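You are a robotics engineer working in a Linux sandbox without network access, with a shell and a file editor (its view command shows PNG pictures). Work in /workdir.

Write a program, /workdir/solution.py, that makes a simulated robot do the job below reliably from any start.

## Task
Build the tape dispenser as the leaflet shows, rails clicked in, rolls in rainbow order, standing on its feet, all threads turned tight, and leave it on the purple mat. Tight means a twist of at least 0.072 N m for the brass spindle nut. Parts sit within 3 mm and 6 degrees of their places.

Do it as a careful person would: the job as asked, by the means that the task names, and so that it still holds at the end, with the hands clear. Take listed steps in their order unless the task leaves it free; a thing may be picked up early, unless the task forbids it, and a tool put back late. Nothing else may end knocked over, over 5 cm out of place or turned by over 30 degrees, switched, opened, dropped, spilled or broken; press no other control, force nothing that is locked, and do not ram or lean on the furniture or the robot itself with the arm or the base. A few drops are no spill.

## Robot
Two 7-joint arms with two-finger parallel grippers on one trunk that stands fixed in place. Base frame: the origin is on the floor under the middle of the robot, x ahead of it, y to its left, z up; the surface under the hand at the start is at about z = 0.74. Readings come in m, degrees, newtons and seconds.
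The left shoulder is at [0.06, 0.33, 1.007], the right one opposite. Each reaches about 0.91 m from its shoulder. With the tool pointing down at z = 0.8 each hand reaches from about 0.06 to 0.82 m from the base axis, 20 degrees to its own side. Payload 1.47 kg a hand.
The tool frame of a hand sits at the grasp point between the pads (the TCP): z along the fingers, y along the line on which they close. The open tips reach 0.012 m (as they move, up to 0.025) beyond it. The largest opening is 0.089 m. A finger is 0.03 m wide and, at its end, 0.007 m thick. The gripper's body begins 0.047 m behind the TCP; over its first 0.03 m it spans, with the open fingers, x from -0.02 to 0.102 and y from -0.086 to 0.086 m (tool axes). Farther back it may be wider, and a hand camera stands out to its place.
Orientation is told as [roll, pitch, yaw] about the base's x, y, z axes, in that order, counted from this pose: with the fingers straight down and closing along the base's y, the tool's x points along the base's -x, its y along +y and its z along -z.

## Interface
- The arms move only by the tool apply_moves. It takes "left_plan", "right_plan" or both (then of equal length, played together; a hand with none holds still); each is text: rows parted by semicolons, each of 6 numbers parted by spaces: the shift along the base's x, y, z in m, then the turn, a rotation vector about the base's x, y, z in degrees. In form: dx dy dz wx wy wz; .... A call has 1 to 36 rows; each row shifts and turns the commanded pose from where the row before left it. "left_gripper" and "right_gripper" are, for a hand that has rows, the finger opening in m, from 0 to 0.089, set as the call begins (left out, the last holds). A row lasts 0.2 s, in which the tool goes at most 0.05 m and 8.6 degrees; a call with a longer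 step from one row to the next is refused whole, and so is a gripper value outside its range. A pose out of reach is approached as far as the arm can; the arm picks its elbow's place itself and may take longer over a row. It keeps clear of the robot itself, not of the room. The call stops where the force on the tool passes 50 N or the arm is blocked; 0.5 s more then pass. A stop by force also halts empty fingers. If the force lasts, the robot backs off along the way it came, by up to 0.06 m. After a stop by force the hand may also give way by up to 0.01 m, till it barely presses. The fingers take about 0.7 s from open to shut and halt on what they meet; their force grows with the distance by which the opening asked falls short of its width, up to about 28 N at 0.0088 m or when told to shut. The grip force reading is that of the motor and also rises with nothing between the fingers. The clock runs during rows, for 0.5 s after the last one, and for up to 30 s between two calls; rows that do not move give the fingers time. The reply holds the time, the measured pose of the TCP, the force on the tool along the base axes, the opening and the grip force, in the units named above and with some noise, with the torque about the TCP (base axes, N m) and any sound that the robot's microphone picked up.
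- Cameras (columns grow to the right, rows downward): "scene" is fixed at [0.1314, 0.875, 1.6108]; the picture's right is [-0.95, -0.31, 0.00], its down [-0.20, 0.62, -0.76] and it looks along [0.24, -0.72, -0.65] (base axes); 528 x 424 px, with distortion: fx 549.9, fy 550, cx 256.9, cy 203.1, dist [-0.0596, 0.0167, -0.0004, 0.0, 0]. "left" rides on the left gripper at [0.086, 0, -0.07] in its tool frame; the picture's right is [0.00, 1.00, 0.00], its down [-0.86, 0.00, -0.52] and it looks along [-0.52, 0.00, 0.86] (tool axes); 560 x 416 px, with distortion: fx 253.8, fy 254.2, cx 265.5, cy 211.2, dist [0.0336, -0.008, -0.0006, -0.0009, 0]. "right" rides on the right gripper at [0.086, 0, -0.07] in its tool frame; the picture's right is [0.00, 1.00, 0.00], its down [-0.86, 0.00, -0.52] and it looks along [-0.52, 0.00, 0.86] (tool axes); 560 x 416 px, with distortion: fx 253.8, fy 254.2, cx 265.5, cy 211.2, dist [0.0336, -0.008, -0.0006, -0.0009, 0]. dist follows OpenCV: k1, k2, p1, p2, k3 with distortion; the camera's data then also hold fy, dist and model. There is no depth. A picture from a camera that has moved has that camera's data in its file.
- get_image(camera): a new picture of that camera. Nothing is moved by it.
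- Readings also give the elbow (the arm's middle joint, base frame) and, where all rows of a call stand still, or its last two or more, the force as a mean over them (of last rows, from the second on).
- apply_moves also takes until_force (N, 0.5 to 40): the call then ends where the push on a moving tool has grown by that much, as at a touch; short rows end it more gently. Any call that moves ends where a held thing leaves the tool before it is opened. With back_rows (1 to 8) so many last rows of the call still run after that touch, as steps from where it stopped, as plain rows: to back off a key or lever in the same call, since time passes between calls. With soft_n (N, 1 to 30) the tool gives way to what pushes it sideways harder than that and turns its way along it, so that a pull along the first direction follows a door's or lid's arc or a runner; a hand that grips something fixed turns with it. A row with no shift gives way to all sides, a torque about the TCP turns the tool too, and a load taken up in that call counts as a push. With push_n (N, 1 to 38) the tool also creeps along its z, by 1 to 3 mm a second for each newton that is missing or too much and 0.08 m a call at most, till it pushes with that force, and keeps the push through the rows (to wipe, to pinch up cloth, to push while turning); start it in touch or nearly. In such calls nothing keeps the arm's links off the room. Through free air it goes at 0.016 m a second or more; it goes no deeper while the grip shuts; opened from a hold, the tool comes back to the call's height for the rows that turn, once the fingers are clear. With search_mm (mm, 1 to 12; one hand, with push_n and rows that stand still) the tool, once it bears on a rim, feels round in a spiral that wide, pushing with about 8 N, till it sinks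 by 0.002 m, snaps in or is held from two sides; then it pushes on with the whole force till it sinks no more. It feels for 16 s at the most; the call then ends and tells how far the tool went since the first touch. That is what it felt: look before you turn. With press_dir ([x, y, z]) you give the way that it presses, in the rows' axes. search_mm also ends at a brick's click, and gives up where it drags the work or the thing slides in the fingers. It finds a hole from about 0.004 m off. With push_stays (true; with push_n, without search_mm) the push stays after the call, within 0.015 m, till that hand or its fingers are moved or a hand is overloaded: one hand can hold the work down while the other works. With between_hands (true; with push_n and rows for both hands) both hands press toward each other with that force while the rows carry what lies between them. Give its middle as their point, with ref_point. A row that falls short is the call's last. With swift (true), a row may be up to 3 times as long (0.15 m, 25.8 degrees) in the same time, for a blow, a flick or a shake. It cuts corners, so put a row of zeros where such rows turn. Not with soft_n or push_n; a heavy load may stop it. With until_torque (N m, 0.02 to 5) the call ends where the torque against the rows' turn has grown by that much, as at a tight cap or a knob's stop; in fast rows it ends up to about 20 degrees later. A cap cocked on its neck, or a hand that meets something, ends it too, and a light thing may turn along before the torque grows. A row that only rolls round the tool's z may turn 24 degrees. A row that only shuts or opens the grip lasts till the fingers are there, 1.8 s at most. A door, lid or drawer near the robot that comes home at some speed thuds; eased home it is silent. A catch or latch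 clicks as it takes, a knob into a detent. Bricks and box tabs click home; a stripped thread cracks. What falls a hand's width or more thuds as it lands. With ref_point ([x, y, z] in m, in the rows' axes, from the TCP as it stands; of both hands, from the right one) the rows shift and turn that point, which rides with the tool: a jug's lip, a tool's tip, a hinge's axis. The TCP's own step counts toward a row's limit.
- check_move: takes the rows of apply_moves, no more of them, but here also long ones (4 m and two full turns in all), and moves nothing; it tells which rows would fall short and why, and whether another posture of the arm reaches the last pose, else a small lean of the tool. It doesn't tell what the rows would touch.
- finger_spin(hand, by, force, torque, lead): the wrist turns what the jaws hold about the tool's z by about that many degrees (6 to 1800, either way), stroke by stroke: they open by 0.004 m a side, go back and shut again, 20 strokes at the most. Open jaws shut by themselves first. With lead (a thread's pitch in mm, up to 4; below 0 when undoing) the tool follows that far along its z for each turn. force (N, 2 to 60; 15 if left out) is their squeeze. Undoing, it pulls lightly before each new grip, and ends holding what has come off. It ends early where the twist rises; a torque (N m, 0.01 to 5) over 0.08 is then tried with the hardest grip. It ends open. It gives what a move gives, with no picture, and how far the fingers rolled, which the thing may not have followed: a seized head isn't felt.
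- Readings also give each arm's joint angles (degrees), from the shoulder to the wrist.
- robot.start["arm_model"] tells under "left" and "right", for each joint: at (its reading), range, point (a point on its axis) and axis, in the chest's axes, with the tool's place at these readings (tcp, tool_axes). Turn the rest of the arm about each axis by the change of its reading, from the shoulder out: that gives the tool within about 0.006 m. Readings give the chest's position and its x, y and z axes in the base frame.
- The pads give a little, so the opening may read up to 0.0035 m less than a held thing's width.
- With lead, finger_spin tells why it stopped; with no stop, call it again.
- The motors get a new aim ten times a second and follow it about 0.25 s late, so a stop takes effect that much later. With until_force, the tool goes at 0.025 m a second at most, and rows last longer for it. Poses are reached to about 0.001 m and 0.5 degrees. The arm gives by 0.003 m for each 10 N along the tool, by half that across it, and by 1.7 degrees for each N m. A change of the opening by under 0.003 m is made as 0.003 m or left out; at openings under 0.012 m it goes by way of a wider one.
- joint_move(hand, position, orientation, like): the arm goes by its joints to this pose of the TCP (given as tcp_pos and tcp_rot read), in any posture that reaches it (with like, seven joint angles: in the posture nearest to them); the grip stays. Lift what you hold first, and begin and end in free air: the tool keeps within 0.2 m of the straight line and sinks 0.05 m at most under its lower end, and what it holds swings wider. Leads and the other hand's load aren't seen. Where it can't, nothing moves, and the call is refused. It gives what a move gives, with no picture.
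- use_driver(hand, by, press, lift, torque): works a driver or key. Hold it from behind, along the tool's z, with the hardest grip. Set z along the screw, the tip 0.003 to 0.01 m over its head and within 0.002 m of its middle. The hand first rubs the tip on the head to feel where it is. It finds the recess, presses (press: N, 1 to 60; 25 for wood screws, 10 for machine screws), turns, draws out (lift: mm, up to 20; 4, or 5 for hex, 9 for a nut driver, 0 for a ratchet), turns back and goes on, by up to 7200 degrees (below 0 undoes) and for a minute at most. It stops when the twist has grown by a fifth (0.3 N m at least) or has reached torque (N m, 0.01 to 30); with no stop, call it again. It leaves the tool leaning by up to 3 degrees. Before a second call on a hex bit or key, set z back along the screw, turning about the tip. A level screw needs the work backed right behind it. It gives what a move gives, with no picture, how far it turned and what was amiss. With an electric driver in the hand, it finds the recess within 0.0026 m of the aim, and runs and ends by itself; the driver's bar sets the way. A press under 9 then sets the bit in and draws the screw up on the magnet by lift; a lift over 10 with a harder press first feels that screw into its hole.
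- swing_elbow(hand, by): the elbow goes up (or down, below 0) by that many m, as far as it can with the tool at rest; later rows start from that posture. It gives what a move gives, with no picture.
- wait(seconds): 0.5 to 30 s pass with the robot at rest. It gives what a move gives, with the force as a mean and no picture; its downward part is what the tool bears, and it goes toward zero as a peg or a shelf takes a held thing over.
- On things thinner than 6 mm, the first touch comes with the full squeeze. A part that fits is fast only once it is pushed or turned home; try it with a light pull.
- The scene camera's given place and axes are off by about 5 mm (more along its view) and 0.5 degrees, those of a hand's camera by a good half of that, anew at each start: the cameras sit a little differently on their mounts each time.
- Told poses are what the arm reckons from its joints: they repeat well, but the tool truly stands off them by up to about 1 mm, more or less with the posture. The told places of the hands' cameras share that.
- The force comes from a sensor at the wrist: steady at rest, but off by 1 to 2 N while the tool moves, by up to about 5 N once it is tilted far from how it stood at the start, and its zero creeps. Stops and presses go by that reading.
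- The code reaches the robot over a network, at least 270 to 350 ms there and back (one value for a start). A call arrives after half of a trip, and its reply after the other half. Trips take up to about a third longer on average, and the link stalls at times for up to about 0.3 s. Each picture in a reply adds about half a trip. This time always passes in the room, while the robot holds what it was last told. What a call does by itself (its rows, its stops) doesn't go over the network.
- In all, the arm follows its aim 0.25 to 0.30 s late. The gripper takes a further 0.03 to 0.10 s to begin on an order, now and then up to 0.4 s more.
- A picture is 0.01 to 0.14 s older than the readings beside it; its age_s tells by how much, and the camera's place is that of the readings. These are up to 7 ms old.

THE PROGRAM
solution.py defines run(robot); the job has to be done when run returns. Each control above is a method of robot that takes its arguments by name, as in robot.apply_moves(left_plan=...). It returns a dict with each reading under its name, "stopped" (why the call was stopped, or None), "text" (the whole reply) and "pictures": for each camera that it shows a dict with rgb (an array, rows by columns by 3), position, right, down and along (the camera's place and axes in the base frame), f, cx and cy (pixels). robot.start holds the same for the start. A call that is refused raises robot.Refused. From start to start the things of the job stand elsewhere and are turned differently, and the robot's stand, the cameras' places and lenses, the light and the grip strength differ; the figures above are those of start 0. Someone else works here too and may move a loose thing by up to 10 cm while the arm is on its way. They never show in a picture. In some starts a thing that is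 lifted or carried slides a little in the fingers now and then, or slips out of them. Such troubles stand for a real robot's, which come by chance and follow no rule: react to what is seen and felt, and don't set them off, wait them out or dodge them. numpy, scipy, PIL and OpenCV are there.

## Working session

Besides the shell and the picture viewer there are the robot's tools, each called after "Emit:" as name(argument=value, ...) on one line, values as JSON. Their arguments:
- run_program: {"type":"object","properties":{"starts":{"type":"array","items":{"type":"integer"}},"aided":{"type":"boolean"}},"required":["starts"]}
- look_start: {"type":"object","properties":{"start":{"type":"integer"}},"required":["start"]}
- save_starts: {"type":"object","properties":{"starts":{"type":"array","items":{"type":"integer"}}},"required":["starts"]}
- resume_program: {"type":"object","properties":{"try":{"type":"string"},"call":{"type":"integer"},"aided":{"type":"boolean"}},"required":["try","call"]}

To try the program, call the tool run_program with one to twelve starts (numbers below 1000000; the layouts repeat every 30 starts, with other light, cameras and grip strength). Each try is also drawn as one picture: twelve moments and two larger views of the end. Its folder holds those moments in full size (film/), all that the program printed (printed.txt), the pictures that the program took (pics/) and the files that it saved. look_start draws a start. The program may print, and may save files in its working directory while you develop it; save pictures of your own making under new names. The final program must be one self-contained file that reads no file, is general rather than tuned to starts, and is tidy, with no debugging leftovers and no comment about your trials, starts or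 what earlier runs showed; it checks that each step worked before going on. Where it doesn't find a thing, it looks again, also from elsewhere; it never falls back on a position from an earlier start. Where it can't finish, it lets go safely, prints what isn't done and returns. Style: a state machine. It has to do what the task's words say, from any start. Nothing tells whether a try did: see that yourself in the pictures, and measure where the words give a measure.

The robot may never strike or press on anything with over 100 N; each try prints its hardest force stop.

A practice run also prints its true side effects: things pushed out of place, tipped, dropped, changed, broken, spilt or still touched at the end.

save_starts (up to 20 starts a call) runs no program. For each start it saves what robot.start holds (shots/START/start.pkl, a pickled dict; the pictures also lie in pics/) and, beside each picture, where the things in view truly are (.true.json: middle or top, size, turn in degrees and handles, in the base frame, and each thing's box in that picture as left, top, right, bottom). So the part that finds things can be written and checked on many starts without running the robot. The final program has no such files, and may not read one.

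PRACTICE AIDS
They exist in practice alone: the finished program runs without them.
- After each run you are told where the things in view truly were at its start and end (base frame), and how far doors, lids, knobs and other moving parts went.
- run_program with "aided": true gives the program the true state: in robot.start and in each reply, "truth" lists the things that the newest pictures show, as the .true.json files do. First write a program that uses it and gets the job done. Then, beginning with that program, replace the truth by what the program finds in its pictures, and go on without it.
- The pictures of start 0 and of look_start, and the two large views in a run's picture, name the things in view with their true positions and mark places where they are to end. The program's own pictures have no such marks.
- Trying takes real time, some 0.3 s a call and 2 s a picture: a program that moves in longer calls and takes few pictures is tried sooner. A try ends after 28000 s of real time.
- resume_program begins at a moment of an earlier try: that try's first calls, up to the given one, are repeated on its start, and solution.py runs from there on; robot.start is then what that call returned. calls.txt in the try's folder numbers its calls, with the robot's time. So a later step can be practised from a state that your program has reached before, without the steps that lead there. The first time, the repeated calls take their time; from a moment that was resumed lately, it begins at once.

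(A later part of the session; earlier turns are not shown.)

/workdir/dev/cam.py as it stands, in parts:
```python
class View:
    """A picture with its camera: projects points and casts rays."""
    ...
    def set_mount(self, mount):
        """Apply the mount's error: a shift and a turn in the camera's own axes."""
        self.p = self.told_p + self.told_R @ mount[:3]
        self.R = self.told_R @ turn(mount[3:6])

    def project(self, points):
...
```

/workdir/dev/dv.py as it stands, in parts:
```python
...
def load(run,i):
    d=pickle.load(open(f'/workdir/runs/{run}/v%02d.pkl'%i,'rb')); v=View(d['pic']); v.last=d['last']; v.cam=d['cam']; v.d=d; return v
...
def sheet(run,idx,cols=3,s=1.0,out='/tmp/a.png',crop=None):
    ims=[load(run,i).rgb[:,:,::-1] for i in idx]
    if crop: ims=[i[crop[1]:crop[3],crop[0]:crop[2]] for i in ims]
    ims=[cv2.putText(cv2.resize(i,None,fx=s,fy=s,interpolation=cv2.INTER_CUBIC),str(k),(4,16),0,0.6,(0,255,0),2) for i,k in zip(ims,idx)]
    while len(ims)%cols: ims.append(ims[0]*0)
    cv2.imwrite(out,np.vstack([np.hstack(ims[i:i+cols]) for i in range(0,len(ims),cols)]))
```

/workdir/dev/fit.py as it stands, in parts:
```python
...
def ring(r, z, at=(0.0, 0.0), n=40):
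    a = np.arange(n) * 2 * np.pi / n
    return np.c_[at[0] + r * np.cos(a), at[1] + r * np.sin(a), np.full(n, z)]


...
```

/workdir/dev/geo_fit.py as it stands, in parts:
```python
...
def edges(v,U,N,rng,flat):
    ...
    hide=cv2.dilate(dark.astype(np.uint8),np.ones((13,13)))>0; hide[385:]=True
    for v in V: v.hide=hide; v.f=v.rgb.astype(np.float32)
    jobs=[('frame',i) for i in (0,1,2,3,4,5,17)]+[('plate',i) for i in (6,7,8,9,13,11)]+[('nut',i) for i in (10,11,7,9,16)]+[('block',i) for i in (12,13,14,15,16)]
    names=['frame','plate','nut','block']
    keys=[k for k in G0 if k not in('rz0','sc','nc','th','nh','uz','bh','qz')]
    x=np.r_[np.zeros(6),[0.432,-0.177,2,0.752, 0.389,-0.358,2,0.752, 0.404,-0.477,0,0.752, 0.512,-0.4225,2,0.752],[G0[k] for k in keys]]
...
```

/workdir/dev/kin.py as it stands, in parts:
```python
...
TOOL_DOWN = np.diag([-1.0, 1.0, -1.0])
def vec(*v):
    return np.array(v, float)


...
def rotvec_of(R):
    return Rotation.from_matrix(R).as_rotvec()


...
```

Emit:
resume_program(try="006_start0", call=15, aided=true)

```text
start 0: the program ran to its end; ended at 88 s after 25 calls; force stops 1, the hardest at 53 N; side effects: none; picture: runs/007_start0/film.png
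truly, at the start (base frame, m): purple mat top [0.386, -0.177, 0.752], turned -88.0 degrees; dispenser frame middle [0.432, -0.179, 0.822], turned -88.0 degrees; red washi roll middle [0.386, -0.042, 0.759], turned 92.0 degrees; orange washi roll middle [0.465, 0.101, 0.759], turned 92.0 degrees; yellow washi roll middle [0.38, 0.098, 0.759], turned 92.0 degrees; green washi roll middle [0.471, -0.039, 0.759], turned 92.0 degrees; teal washi roll middle [0.468, 0.031, 0.759], turned 92.0 degrees; blue washi roll middle [0.377, 0.167, 0.759], turned 92.0 degrees; purple washi roll middle [0.462, 0.171, 0.759], turned 92.0 degrees; end plate middle [0.389, -0.36, 0.758], turned -88.0 degrees; tape rail middle [0.511, -0.395, 0.819], turned 92.0 degrees; tape rail middle [0.513, -0.45, 0.819], turned 92.0 degrees; brass spindle nut middle [0.404, -0.477, 0.759], turned 92.0 degrees; black washi roll middle [0.383, 0.028, 0.759], turned 92.0 degrees; purple project board middle [0.386, -0.177, 0.764], turned -88.0 degrees; dispenser leaflet middle [0.761, -0.065, 0.873], turned -102.0 degrees
truly, at the end (base frame, m): purple mat top [0.387, -0.177, 0.752], turned -88.0 degrees; dispenser frame middle [0.44, -0.178, 0.822], turned -91.0 degrees; red washi roll middle [0.386, -0.042, 0.759], turned 93.0 degrees; orange washi roll middle [0.465, 0.101, 0.759], turned 92.0 degrees; yellow washi roll middle [0.38, 0.098, 0.759], turned 92.0 degrees; green washi roll middle [0.471, -0.039, 0.759], turned 92.0 degrees; teal washi roll middle [0.468, 0.031, 0.759], turned 92.0 degrees; blue washi roll middle [0.377, 0.167, 0.759], turned 92.0 degrees; purple washi roll middle [0.462, 0.171, 0.759], turned 92.0 degrees; end plate middle [0.389, -0.36, 0.758], turned -88.0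 degrees; tape rail middle [0.473, -0.19, 0.819], turned 67.0 degrees; tape rail middle [0.382, -0.093, 0.758], turned 145.0 degrees; purple project board middle [0.387, -0.177, 0.764], turned -88.0 degrees; black washi roll middle [0.383, 0.028, 0.759], turned 92.0 degrees; dispenser leaflet middle [0.761, -0.065, 0.873], turned -102.0 degrees
F [-0.1, 0.6, 0.0] T [0.02, -0.01, 0.0] w 0.012 28.2  t 54.8 ['stops so far: 1, the hardest at 53 N']
go [ 0.5125 -0.4509  0.942 ] r [0.5123, -0.4512, 0.9415] [0.0, -0.2, -180.0] F [0.1, 0.1, -0.5] T [-0.03, 0.01, 0.0] w 0.012 27.7  t 56.8 ['stops so far: 1, the hardest at 53 N']
go [ 0.3987 -0.2523  0.942 ] r [0.3991, -0.2528, 0.9413] [0.2, 0.2, 60.2] F [0.1, -0.2, -0.3] T [0.02, 0.01, 0.0] w 0.0115 27.6  t 60.9 ['stops so far: 1, the hardest at 53 N']
go [ 0.3987 -0.1923  0.942 ] r [0.3988, -0.1916, 0.9426] [-0.1, -0.3, 59.8] F [-0.3, -0.1, 0.0] T [0.01, -0.05, -0.01] w 0.0115 28.0  t 62.1 ['stops so far: 1, the hardest at 53 N']
go [ 0.4007 -0.1923  0.878 ] r [0.4003, -0.1929, 0.8779] [0.2, 0.0, 59.8] F [-0.1, 0.0, -0.2] T [-0.02, -0.01, 0.0] w 0.0115 28.3  t 63.8 ['stops so far: 1, the hardest at 53 N']
pic v01
rows r [0.4021, -0.1923, 0.8743] [0.2, 0.1, 59.0] F [-1.4, 0.7, 7.5] T [0.11, 0.12, -0.01] w 0.0115 28.2  t 81.7 ['the right tool went since the first touch: [0.0006, 0.0, -0.0012]', 'stops so far: 1, the hardest at 53 N']
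time: 81.7
left_tcp_pos: [0.2997, 0.4202, 1.0]
left_tcp_rot: [0.0, 0.1, -180.0]
left_wrist_force: [-0.2, 0.4, -0.1]
left_mean force: [-0.28, 0.34, 0.03]
left_torque: [-0.05, -0.03, 0.0]
left_width: 0.0888
left_grip_force: 0.1
left_joint angles: [-20.4, -45.3, -0.1, 148.7, -0.1, 76.5, -20.5]
left_elbow: [-0.101, 0.2701, 1.2501]
right_tcp_pos: [0.4021, -0.1923, 0.8743]
right_tcp_rot: [0.2, 0.1, 59.0]
right_wrist_force: [-1.4, 0.7, 7.5]
right_mean force: [-0.48, 0.22, 7.72]
right_torque: [0.11, 0.12, -0.01]
right_width: 0.0115
right_grip_force: 28.2
right_joint angles: [-11.3, -13.4, 33.0, 145.4, 10.2, 46.6, 134.9]
right_elbow: [0.0411, -0.2972, 1.3021]
right joints allow a turn about the tool's z of: [80.0, -320.0]
the right tool went since the first touch: [0.0006, 0.0, -0.0012]
chest position: [-0.0, 0.0001, 1.0071]
chest axes: [[1.0, 0.0, 0.0001], [0.0, 1.0, -0.0001], [-0.0001, 0.0001, 1.0]]
stops so far: 1, the hardest at 53 N
rows r [0.4022, -0.1923, 0.8743] [0.2, 0.1, 59.0] F [-1.1, 0.7, 7.7] T [0.07, 0.12, 0.0] w 0.0115 28.3  t 83.1 ['stops so far: 1, the hardest at 53 N']
pic v02
grip 0.0300 r [0.4022, -0.1925, 0.8744] [0.1, 0.1, 59.0] F [0.0, -0.2, 0.1] T [0.01, -0.01, 0.0] w 0.0295 0.0  t 85.9 ['stops so far: 1, the hardest at 53 N']
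go [ 0.3987 -0.1923  0.942 ] r [0.3965, -0.1931, 0.9375] [0.1, 0.0, 60.0] F [-0.7, 0.4, -0.2] T [-0.07, -0.08, -0.02] w 0.0295 0.1  t 87.1 ['stops so far: 1, the hardest at 53 N']
pic v03
```

```bash
cd /workdir && head -16 runs/007_start0/printed.txt | cut -c1-260; python3 -c "
exec(open('/workdir/dev/dv.py').read()); sheet('007_start0',[0,1,2,3],4,1.5,crop=(150,60,400,416))"
```

```text
rows r [0.4659, -0.19, 0.8684] [-0.2, -0.1, 155.1] F [-0.1, -0.2, 1.5] T [0.04, 0.0, 0.0] w 0.012 27.3 stopped in row 5 (right hand): the force on the tool changed by as much as  t 27.3 
rows r [0.4659, -0.1901, 0.8675] [-0.2, 0.5, 155.0] F [0.2, -0.2, 1.0] T [-0.05, -0.08, 0.01] w 0.012 28.3 stopped in row 7 (right hand): the force on the tool changed by as much as  t 29.5 ['heard: snap']
rows r [0.4654, -0.1899, 0.8673] [-0.2, -0.2, 155.0] F [-0.2, 0.6, 0.3] T [-0.03, -0.03, 0.01] w 0.012 27.9 stopped in row 7 (right hand): the force on the tool changed by as much as  t 31.7 
rows r [0.4682, -0.1886, 0.8568] [-0.1, 0.4, 155.0] F [-4.5, -1.6, 23.6] T [-0.27, 0.22, -0.01] w 0.012 28.3  t 35.0 
rows r [0.4698, -0.1893, 0.8348] [-0.3, 0.4, 155.0] F [-5.6, -3.1, 29.5] T [-0.25, 0.26, 0.03] w 0.012 27.6  t 38.2 
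rows r [0.4716, -0.1886, 0.8349] [-0.1, 0.2, 155.1] F [-1.1, -0.2, 3.0] T [-0.07, 0.07, 0.0] w 0.012 28.4 stopped in row 7 (right hand): the force on the tool passed its limit at 53 t 40.3 ['stops so far: 1, the hardest at 53 N']
rows r [0.4717, -0.1886, 0.8349] [-0.1, 0.3, 155.0] F [-2.0, -0.5, 4.1] T [-0.04, 0.06, -0.01] w 0.012 27.8  t 41.8 ['stops so far: 1, the hardest at 53 N']
rows r [0.4718, -0.1886, 0.8358] [-0.2, 0.3, 155.0] F [-0.2, 0.1, -0.9] T [-0.05, -0.05, 0.0] w 0.012 27.8  t 43.6 ['stops so far: 1, the hardest at 53 N']
grip 0.0300 r [0.4719, -0.1886, 0.8358] [-0.2, 0.3, 155.0] F [-0.2, -0.2, 0.2] T [0.03, -0.03, 0.0] w 0.0295 0.0  t 45.4 ['stops so far: 1, the hardest at 53 N']
go [ 0.4719 -0.1886  0.9058] r [0.4714, -0.1887, 0.9058] [-0.2, 0.4, 155.0] F [0.4, -0.1, -0.2] T [0.0, 0.08, -0.01] w 0.0295 0.0  t 46.7 ['stops so far: 1, the hardest at 53 N']
pic v00
jm [ 0.5125 -0.4509  0.942 ] r [0.513, -0.4504, 0.9417] [-0.2, 0.1, -180.0] F [0.2, -0.1, 0.2] T [0.0, 0.03, 0.01] w 0.0295 0.1  t 50.1 ['stops so far: 1, the hardest at 53 N']
     q [-15.    1.2   0.  119.8   0.   59.  -14.9] [-12.7, 1.3, -2.3, 119.7, 0.3, 58.9, -15.2]
go [ 0.5125 -0.4509  0.867 ] r [0.5123, -0.4515, 0.8674] [0.0, -0.2, -180.0] F [-0.1, 0.0, 0.0] T [-0.02, -0.01, 0.0] w 0.0348 0.1  t 52.5 ['stops so far: 1, the hardest at 53 N']
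grip 0.0000 r [0.5123, -0.4513, 0.8674] [0.0, -0.2, -180.0] F [-0.1, 0.6, 0.0] T [0.02, -0.01, 0.0] w 0.012 28.2  t 54.8 ['stops so far: 1, the hardest at 53 N']
go [ 0.5125 -0.4509  0.942 ] r [0.5123, -0.4512, 0.9415] [0.0, -0.2, -180.0] F [0.1, 0.1, -0.5] T [-0.03, 0.01, 0.0] w 0.012 27.7  t 56.8 ['stops so far: 1, the hardest at 53 N']
```

View /tmp/a.png

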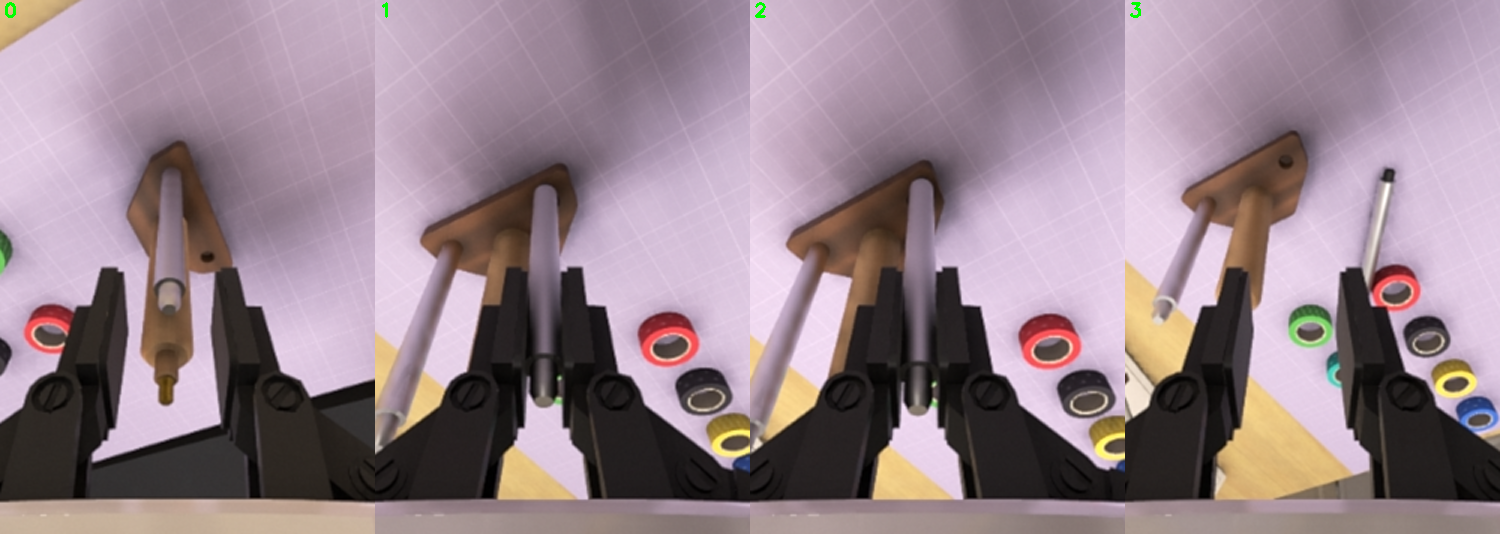

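```bash
cd /workdir
python3 - <<'E'
exec(open('/workdir/dev/dv.py').read())
v=load('005_start0',7); g=lambda im:(255*(im/255.)**0.55).astype(np.uint8)
a=cv2.resize(g(v.rgb[240:416,0:200,::-1]),None,fx=4.5,fy=4.5,interpolation=cv2.INTER_CUBIC)
v=load('005_start0',23)
b=cv2.resize(g(v.rgb[240:416,100:300,::-1]),None,fx=4.5,fy=4.5,interpolation=cv2.INTER_CUBIC)
cv2.imwrite('/tmp/a.png',np.hstack([a,b]))
v=load('005_start0',7); x,_=pickle.load(open('/tmp/geo.pkl','rb')); v.set_mount(x[:6])
L=v.last; p=np.array(L['right_tcp_pos']); R=Rotation.from_euler('xyz',L['right_tcp_rot'],degrees=True).as_matrix()@TOOL_DOWN
print('cam in tool',(v.p-p)@R,(v.told_p-p)@R, R.T@v.told_R)
for y in (0.0444,0.0514):
  for xx in (0.015,-0.015):
    for z in (0.012,-0.025): print(xx,y,z,(v.project(p+R@vec(xx,-y,z))-[0,240]+.5)*4.5, v.project(p+R@vec(xx,y,z)))
E
```

```text
cam in tool [ 0.0902  0.0013 -0.0758] [ 0.0862  0.0002 -0.0698] [[-0.0017 -0.8547 -0.5191]
 [ 1.     -0.002   0.    ]
 [-0.0011 -0.5191  0.8547]]
0.015 0.0444 0.012 [731.2094  58.9044] [360.5874 252.3592]
0.015 0.0444 -0.025 [548.4348 404.6121] [398.3113 328.504 ]
-0.015 0.0444 0.012 [786.2461 264.3643] [349.1305 297.8303]
-0.015 0.0444 -0.025 [649.633  624.9204] [377.3223 377.3168]
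0.015 0.0514 0.012 [659.4608  59.2394] [376.3112 252.3975]
0.015 0.0514 -0.025 [447.5035 406.1339] [420.3166 328.7043]
-0.015 0.0514 0.012 [723.2897 264.9419] [362.9529 297.8932]
-0.015 0.0514 -0.025 [565.1973 626.4248] [395.7932 377.489 ]
```

View /tmp/a.png

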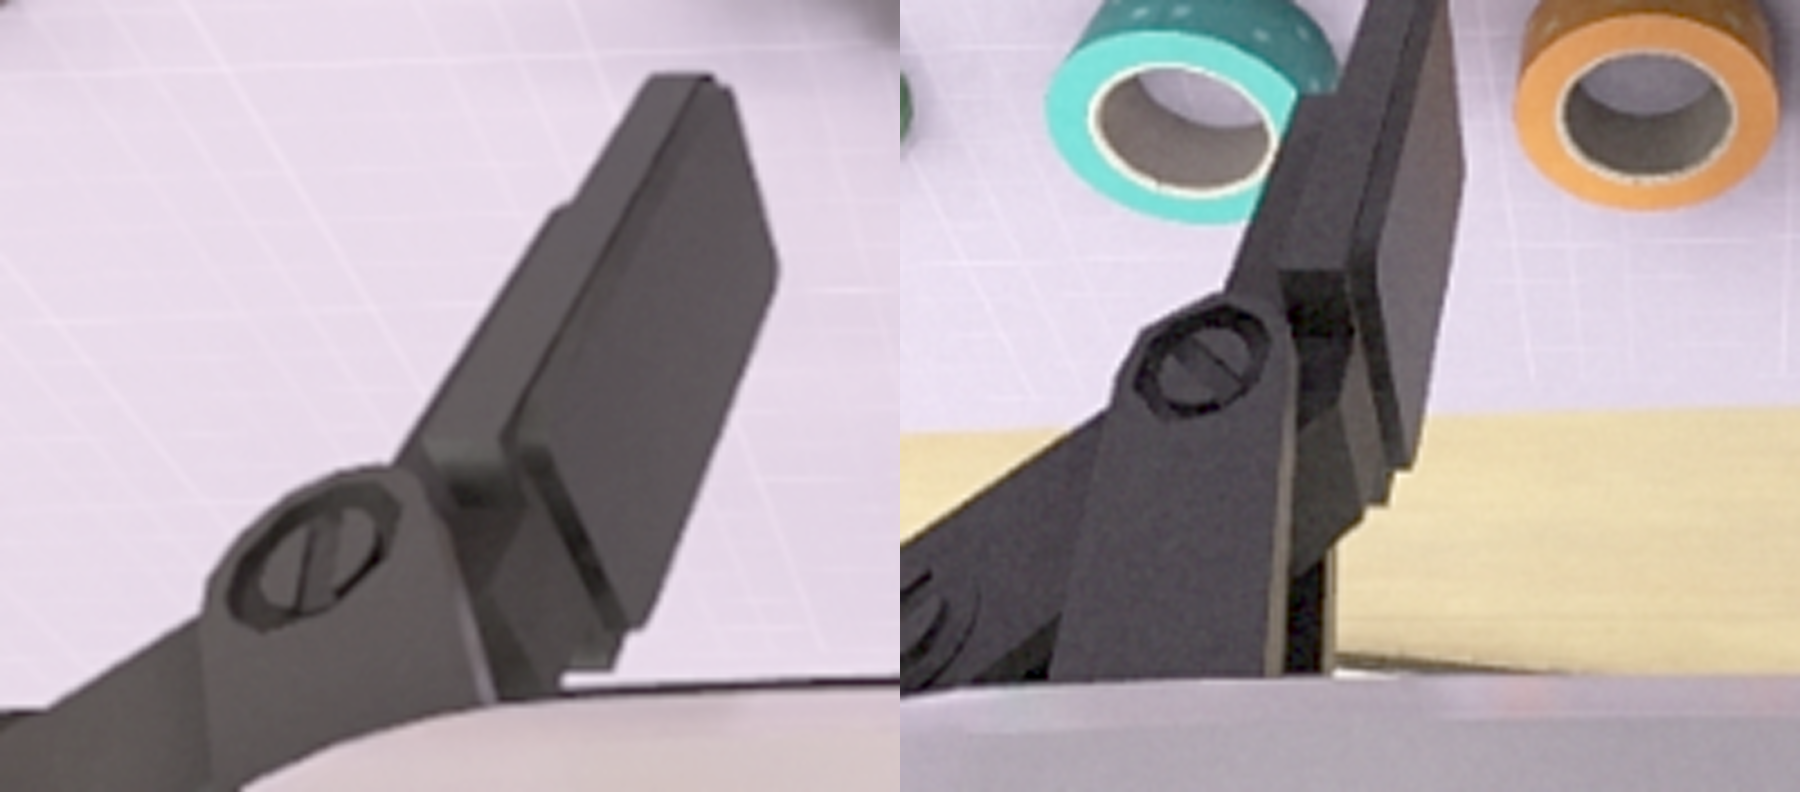

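```bash
cd /workdir && python3 - <<'E'
exec(open('/workdir/dev/dv.py').read())
A=np.array([[0,1,0],[-0.8563,0,-0.5165],[-0.5165,0,0.8563]]).T
for i in list(range(0,18,2))+list(range(18,27)):
    v=load('005_start0',i); L=v.last; h=v.cam
    p=np.array(L[h+'_tcp_pos']); R=Rotation.from_euler('xyz',L[h+'_tcp_rot'],degrees=True).as_matrix()@TOOL_DOWN
    print(i,h,np.round((v.told_p-p)@R*1000,1),np.round(np.degrees(rotvec_of(R.T@v.told_R@A.T)),2),v.d['pic']['age_s'],v.told_p, v.told_R[:,2])
print(v.d['other'].keys(), v.d['other']['taken'])
E
```

```text
0 right [ 86.1  -0.3 -70. ] [0.08 0.1  0.03] 0.084 [ 0.3463 -0.1787  0.9901] [ 0.512  -0.0042 -0.859 ]
2 right [ 85.7   0.5 -70.3] [ 0.09 -0.1   0.08] 0.115 [ 0.4756 -0.1048  0.9899] [-0.2615 -0.4488 -0.8545]
4 right [ 86.2   0.2 -70. ] [-0.07 -0.07  0.07] 0.087 [ 0.4754 -0.2539  0.9902] [-0.2606  0.4488 -0.8548]
6 right [ 86.6  -0.2 -69.7] [-0.12 -0.02  0.06] 0.114 [ 0.3883 -0.4467  0.8701] [ 0.0044  0.5152 -0.857 ]
8 right [ 86.   -0.3 -69.9] [ 0.07 -0.09  0.06] 0.109 [ 0.3882 -0.2742  0.8698] [ 0.0031 -0.5179 -0.8555]
10 right [ 86.1   0.1 -70.1] [ 0.13 -0.06  0.11] 0.102 [ 0.4035 -0.3907  0.8599] [-0.003  -0.5189 -0.8548]
12 right [ 86.2  -0.  -70.1] [0.12 0.02 0.1 ] 0.109 [ 0.4467 -0.3637  0.9896] [ 0.3875 -0.3388 -0.8573]
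14 right [ 86.2   0.3 -69.8] [-0.09 -0.12  0.03] 0.095 [ 0.5983 -0.4206  0.99  ] [-0.5168 -0.0014 -0.8561]
16 right [ 85.9  -0.1 -69.4] [ 0.14 -0.01  0.08] 0.089 [ 0.3368 -0.3514  0.887 ] [ 0.6362 -0.5316 -0.5591]
18 left [ 85.9  -0.3 -70.2] [-0.15  0.04  0.09] 0.095 [0.43   0.0137 0.8899] [ 0.0006  0.5159 -0.8566]
19 left [ 86.4  -0.3 -70.3] [-0.05 -0.13  0.11] 0.111 [0.5164 0.0999 0.8901] [-0.5184  0.0021 -0.8551]
20 left [ 86.4   0.4 -70.2] [ 0.11 -0.09  0.1 ] 0.094 [0.4305 0.1864 0.8902] [-0.0011 -0.5178 -0.8555]
21 left [ 86.1   0.3 -70.2] [0.06 0.03 0.  ] 0.111 [0.344  0.0996 0.8902] [ 0.5161 -0.     -0.8565]
22 left [ 86.1   0.2 -70.2] [0.05 0.03 0.  ] 0.101 [0.344  0.0996 0.8902] [ 0.5161  0.0001 -0.8565]
23 left [ 86.1   0.2 -70.2] [0.05 0.03 0.  ] 0.105 [0.344  0.0996 0.8902] [ 0.5161  0.0001 -0.8565]
24 left [ 86.1   0.2 -70.2] [0.05 0.03 0.  ] 0.086 [0.344  0.0996 0.8902] [ 0.5161  0.0001 -0.8565]
25 left [ 86.1   0.2 -70.2] [0.05 0.03 0.  ] 0.113 [0.344  0.0996 0.8902] [ 0.5161  0.0001 -0.8565]
26 left [ 86.1   0.2 -70.2] [0.05 0.03 0.  ] 0.083 [0.344  0.0996 0.8902] [ 0.5161  0.0001 -0.8565]
dict_keys(['stopped', 'text', 'taken', 'truth']) 
```

```bash
cd /workdir && sed -e 's|    for v in V: v.hide=hide; v.f=v.rgb.astype(np.float32)|    import os\n    for v in V:\n        v.hide=hide; v.f=v.rgb.astype(np.float32)\n        if os.environ.get("LIN"): v.f=255*(v.f/255)**2.2\n        if os.environ.get("TCP"):\n            L=v.last; p=np.array(L["right_tcp_pos"]); R=Rotation.from_euler("xyz",L["right_tcp_rot"],degrees=True).as_matrix()@TOOL_DOWN\n            v.told_p=p+R@vec(0.086,0,-0.07); v.told_R=R@Rotation.from_matrix(np.array([[0,1,0],[-0.8563,0,-0.5165],[-0.5165,0,0.8563]]).T).as_matrix()|' -e "s/if k not in('rz0','sc',/if k not in('rz0',/" -e "s|/tmp/geo.pkl|/tmp/geo2.pkl|"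 dev/geo_fit.py > /tmp/g2.py; (TCP=1 python3 /tmp/g2.py; LIN=1 python3 /tmp/g2.py) | grep -v '^ *\[ \|^\[\[ '
```

```text
mount [ 1.1012 -0.9222 -7.3936] [-0.303   0.1884 -0.0618]
{'yb': -29.85, 'yt': 23.73, 'xb': 49.77, 'xs': 45.82, 'ys': -6.14, 'xt': 17.84, 'rc': 4.58, 'hx': 33.1, 'hy': -15.2, 'hr': 5.17, 'cr': 5.81, 'sr': 11.44, 'sz': 117.93, 'sc': 1.49, 'tr': 4.89, 'tz': 131.53, 'ur': 2.84, 'uz': 141.0, 'nr': 10.68, 'nh': 14.0, 'nc': 0.8, 'rr': 5.97, 'rz0': 4.0, 'rz1': 119.56, 'pr': 3.97, 'pz': 126.84, 'qr': 2.49, 'qz': 130.0, 'bx': 49.83, 'by': 14.79, 'bh': 36.0, 'rs': 28.07, 'th': 12.0}
[('frame', 0, 0.16), ('frame', 1, 0.15), ('frame', 2, 0.19), ('frame', 3, 0.16), ('frame', 4, 0.15), ('frame', 5, 0.16), ('frame', 17, 0.23), ('plate', 6, 0.2), ('plate', 7, 0.16), ('plate', 8, 0.16), ('plate', 9, 0.16), ('plate', 13, 0.27), ('plate', 11, 0.14), ('nut', 10, 0.25), ('nut', 11, 0.23), ('nut', 7, 0.31), ('nut', 9, 0.2), ('nut', 16, 0.26), ('block', 12, 0.14), ('block', 13, 0.16), ('block', 14, 0.17), ('block', 15, 0.18), ('block', 16, 0.11)]
mount [ 1.0489 -0.4391 -7.1741] [-0.162   0.2394 -0.1055]
{'yb': -29.85, 'yt': 23.88, 'xb': 49.87, 'xs': 45.9, 'ys': -6.03, 'xt': 17.9, 'rc': 4.74, 'hx': 33.03, 'hy': -14.95, 'hr': 5.52, 'cr': 6.3, 'sr': 11.53, 'sz': 118.2, 'sc': 1.47, 'tr': 5.05, 'tz': 131.59, 'ur': 2.97, 'uz': 141.0, 'nr': 10.8, 'nh': 14.0, 'nc': 0.8, 'rr': 6.02, 'rz0': 4.0, 'rz1': 119.67, 'pr': 3.94, 'pz': 127.4, 'qr': 2.69, 'qz': 130.0, 'bx': 49.94, 'by': 14.84, 'bh': 36.0, 'rs': 28.06, 'th': 12.0}
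[('frame', 0, 0.3), ('frame', 1, 0.21), ('frame', 2, 0.21), ('frame', 3, 0.14), ('frame', 4, 0.16), ('frame', 5, 0.15), ('frame', 17, 0.17), ('plate', 6, 0.21), ('plate', 7, 0.2), ('plate', 8, 0.12), ('plate', 9, 0.18), ('plate', 13, 0.25), ('plate', 11, 0.16), ('nut', 10, 0.2), ('nut', 11, 0.19), ('nut', 7, 0.32), ('nut', 9, 0.26), ('nut', 16, 0.19), ('block', 12, 0.16), ('block', 13, 0.16), ('block', 14, 0.15), ('block', 15, 0.2), ('block', 16, 0.1)]
```

```bash
cd /workdir
python3 - <<'E'
exec(open('/workdir/dev/dv.py').read())
from collections import defaultdict
st=defaultdict(list); mats=[]; tiles=[]
for s in range(30):
    d=pickle.load(open(f'shots/{s}/start.pkl','rb'))
    for c in ('left','right'):
        v=View(d['pictures'][c]); T=json.load(open(f'shots/{s}/pics/000_{c}.true.json'))['things']
        im=v.rgb.astype(np.float32)
        r,g,b=im[...,0],im[...,1],im[...,2]
        m=(b>g*1.03)&(r>g*0.98)&(g>70)&(b<g*1.5); m[255:]=False
        mat=np.median(im[m],0); mats.append(np.r_[mat,m.mean(),(im[m].max(1)>252).mean()])
        wb=im/mat*[0.78,0.70,0.84]
        hsv=cv2.cvtColor(wb.astype(np.float32),cv2.COLOR_RGB2HSV)
        if c=='right' and s in (3,5,8,9,12,13,17,21,26): tiles.append(v.rgb[:280,:,::-1])
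        for t in T:
            n=t['name']
            if 'centre' not in t: continue
            c0=np.array(t['centre'])
            if 'washi' in n: P=ring(0.017,0.767,c0) if 0 else np.c_[c0[0]+0.017*np.cos(np.arange(20)*.314),c0[1]+0.017*np.sin(np.arange(20)*.314),np.full(20,.767)]
            elif 'nut' in n: P=c0+np.array([[0,0,.007],[.002,0,.007],[0,.002,.007],[-.002,0,.007],[0,-.002,.007]])
            elif 'end plate' in n: P=c0+np.array([[x,y,.006] for x in(-.02,-.012,.012,.02) for y in(-.015,-.005,.005)])
            elif 'frame' in n: P=c0+np.array([[0,0.003,z] for z in np.linspace(-.03,.03,8)]); n='spindle'
            else: continue
            u=np.round(v.project(P)).astype(int)
            if (u<5).any() or (u[:,0]>554).any() or (u[:,1]>250).any(): continue
            col=np.median(wb[u[:,1],u[:,0]],0) if 'washi' not in n else wb[u[:,1],u[:,0]][np.argsort(hsv[u[:,1],u[:,0],1])[-9:]].mean(0)
            h=cv2.cvtColor(col[None,None].astype(np.float32),cv2.COLOR_RGB2HSV)[0,0]
            if h[0]>330: h[0]-=360
            st[n].append(h)
np.set_printoptions(precision=2)
print('mat',np.percentile(mats,[0,10,50,90,100],axis=0)); M=np.array(mats); print(np.percentile(M[:,0]/M[:,1],[0,50,100]),np.percentile(M[:,2]/M[:,1],[0,50,100]))
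for n,a in st.items():
    a=np.array(a); print(n,len(a),'H',np.percentile(a[:,0],[0,10,50,90,100]),'S',np.percentile(a[:,1],[0,10,50,100]),'V',np.percentile(a[:,2],[0,50,100]))
cv2.imwrite('/tmp/a.png',np.vstack([np.hstack(tiles[i:i+3]) for i in (0,3,6)]))
E
```

```text
mat [[151.   141.   156.     0.04   0.  ]
 [172.8  156.6  180.7    0.24   0.  ]
 [196.5  177.   202.     0.34   0.  ]
 [212.2  191.1  221.1    0.48   0.  ]
 [253.   223.   247.     0.54   0.56]]
[1.01 1.11 1.21] [1.04 1.14 1.23]
red washi roll 59 H [-10.18  -6.83  -4.97  -3.6   -2.89] S [0.42 0.49 0.59 0.71] V [0.51 0.86 0.95]
orange washi roll 39 H [17.8  22.54 25.8  27.82 30.46] S [0.43 0.47 0.61 0.75] V [0.59 0.85 1.04]
yellow washi roll 47 H [41.38 44.45 46.51 51.82 60.94] S [0.35 0.41 0.55 0.7 ] V [0.41 0.84 0.99]
green washi roll 43 H [ 62.53 108.89 111.74 114.09 119.96] S [0.21 0.31 0.41 0.52] V [0.38 0.73 0.81]
teal washi roll 42 H [173.81 175.16 178.4  182.31 191.68] S [0.28 0.38 0.51 0.63] V [0.46 0.71 0.8 ]
blue washi roll 38 H [216.23 223.42 225.38 228.01 235.23] S [0.33 0.44 0.57 0.67] V [0.49 0.75 0.91]
purple washi roll 31 H [269.8  270.33 271.96 273.14 277.93] S [0.3  0.41 0.5  0.56] V [0.41 0.7  0.82]
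black washi roll 56 H [-29.12 271.57 284.39 305.78 328.76] S [0.09 0.11 0.15 0.18] V [0.18 0.41 0.78]
spindle 33 H [20.18 21.12 22.76 24.26 30.44] S [0.39 0.4  0.44 0.55] V [0.48 0.59 0.94]
end plate 35 H [15.01 17.09 18.29 19.76 20.65] S [0.33 0.39 0.43 0.5 ] V [0.43 0.56 0.66]
brass spindle nut 30 H [31.06 36.86 38.91 44.7  48.05] S [0.47 0.64 0.71 0.73] V [0.45 0.73 1.04]
```

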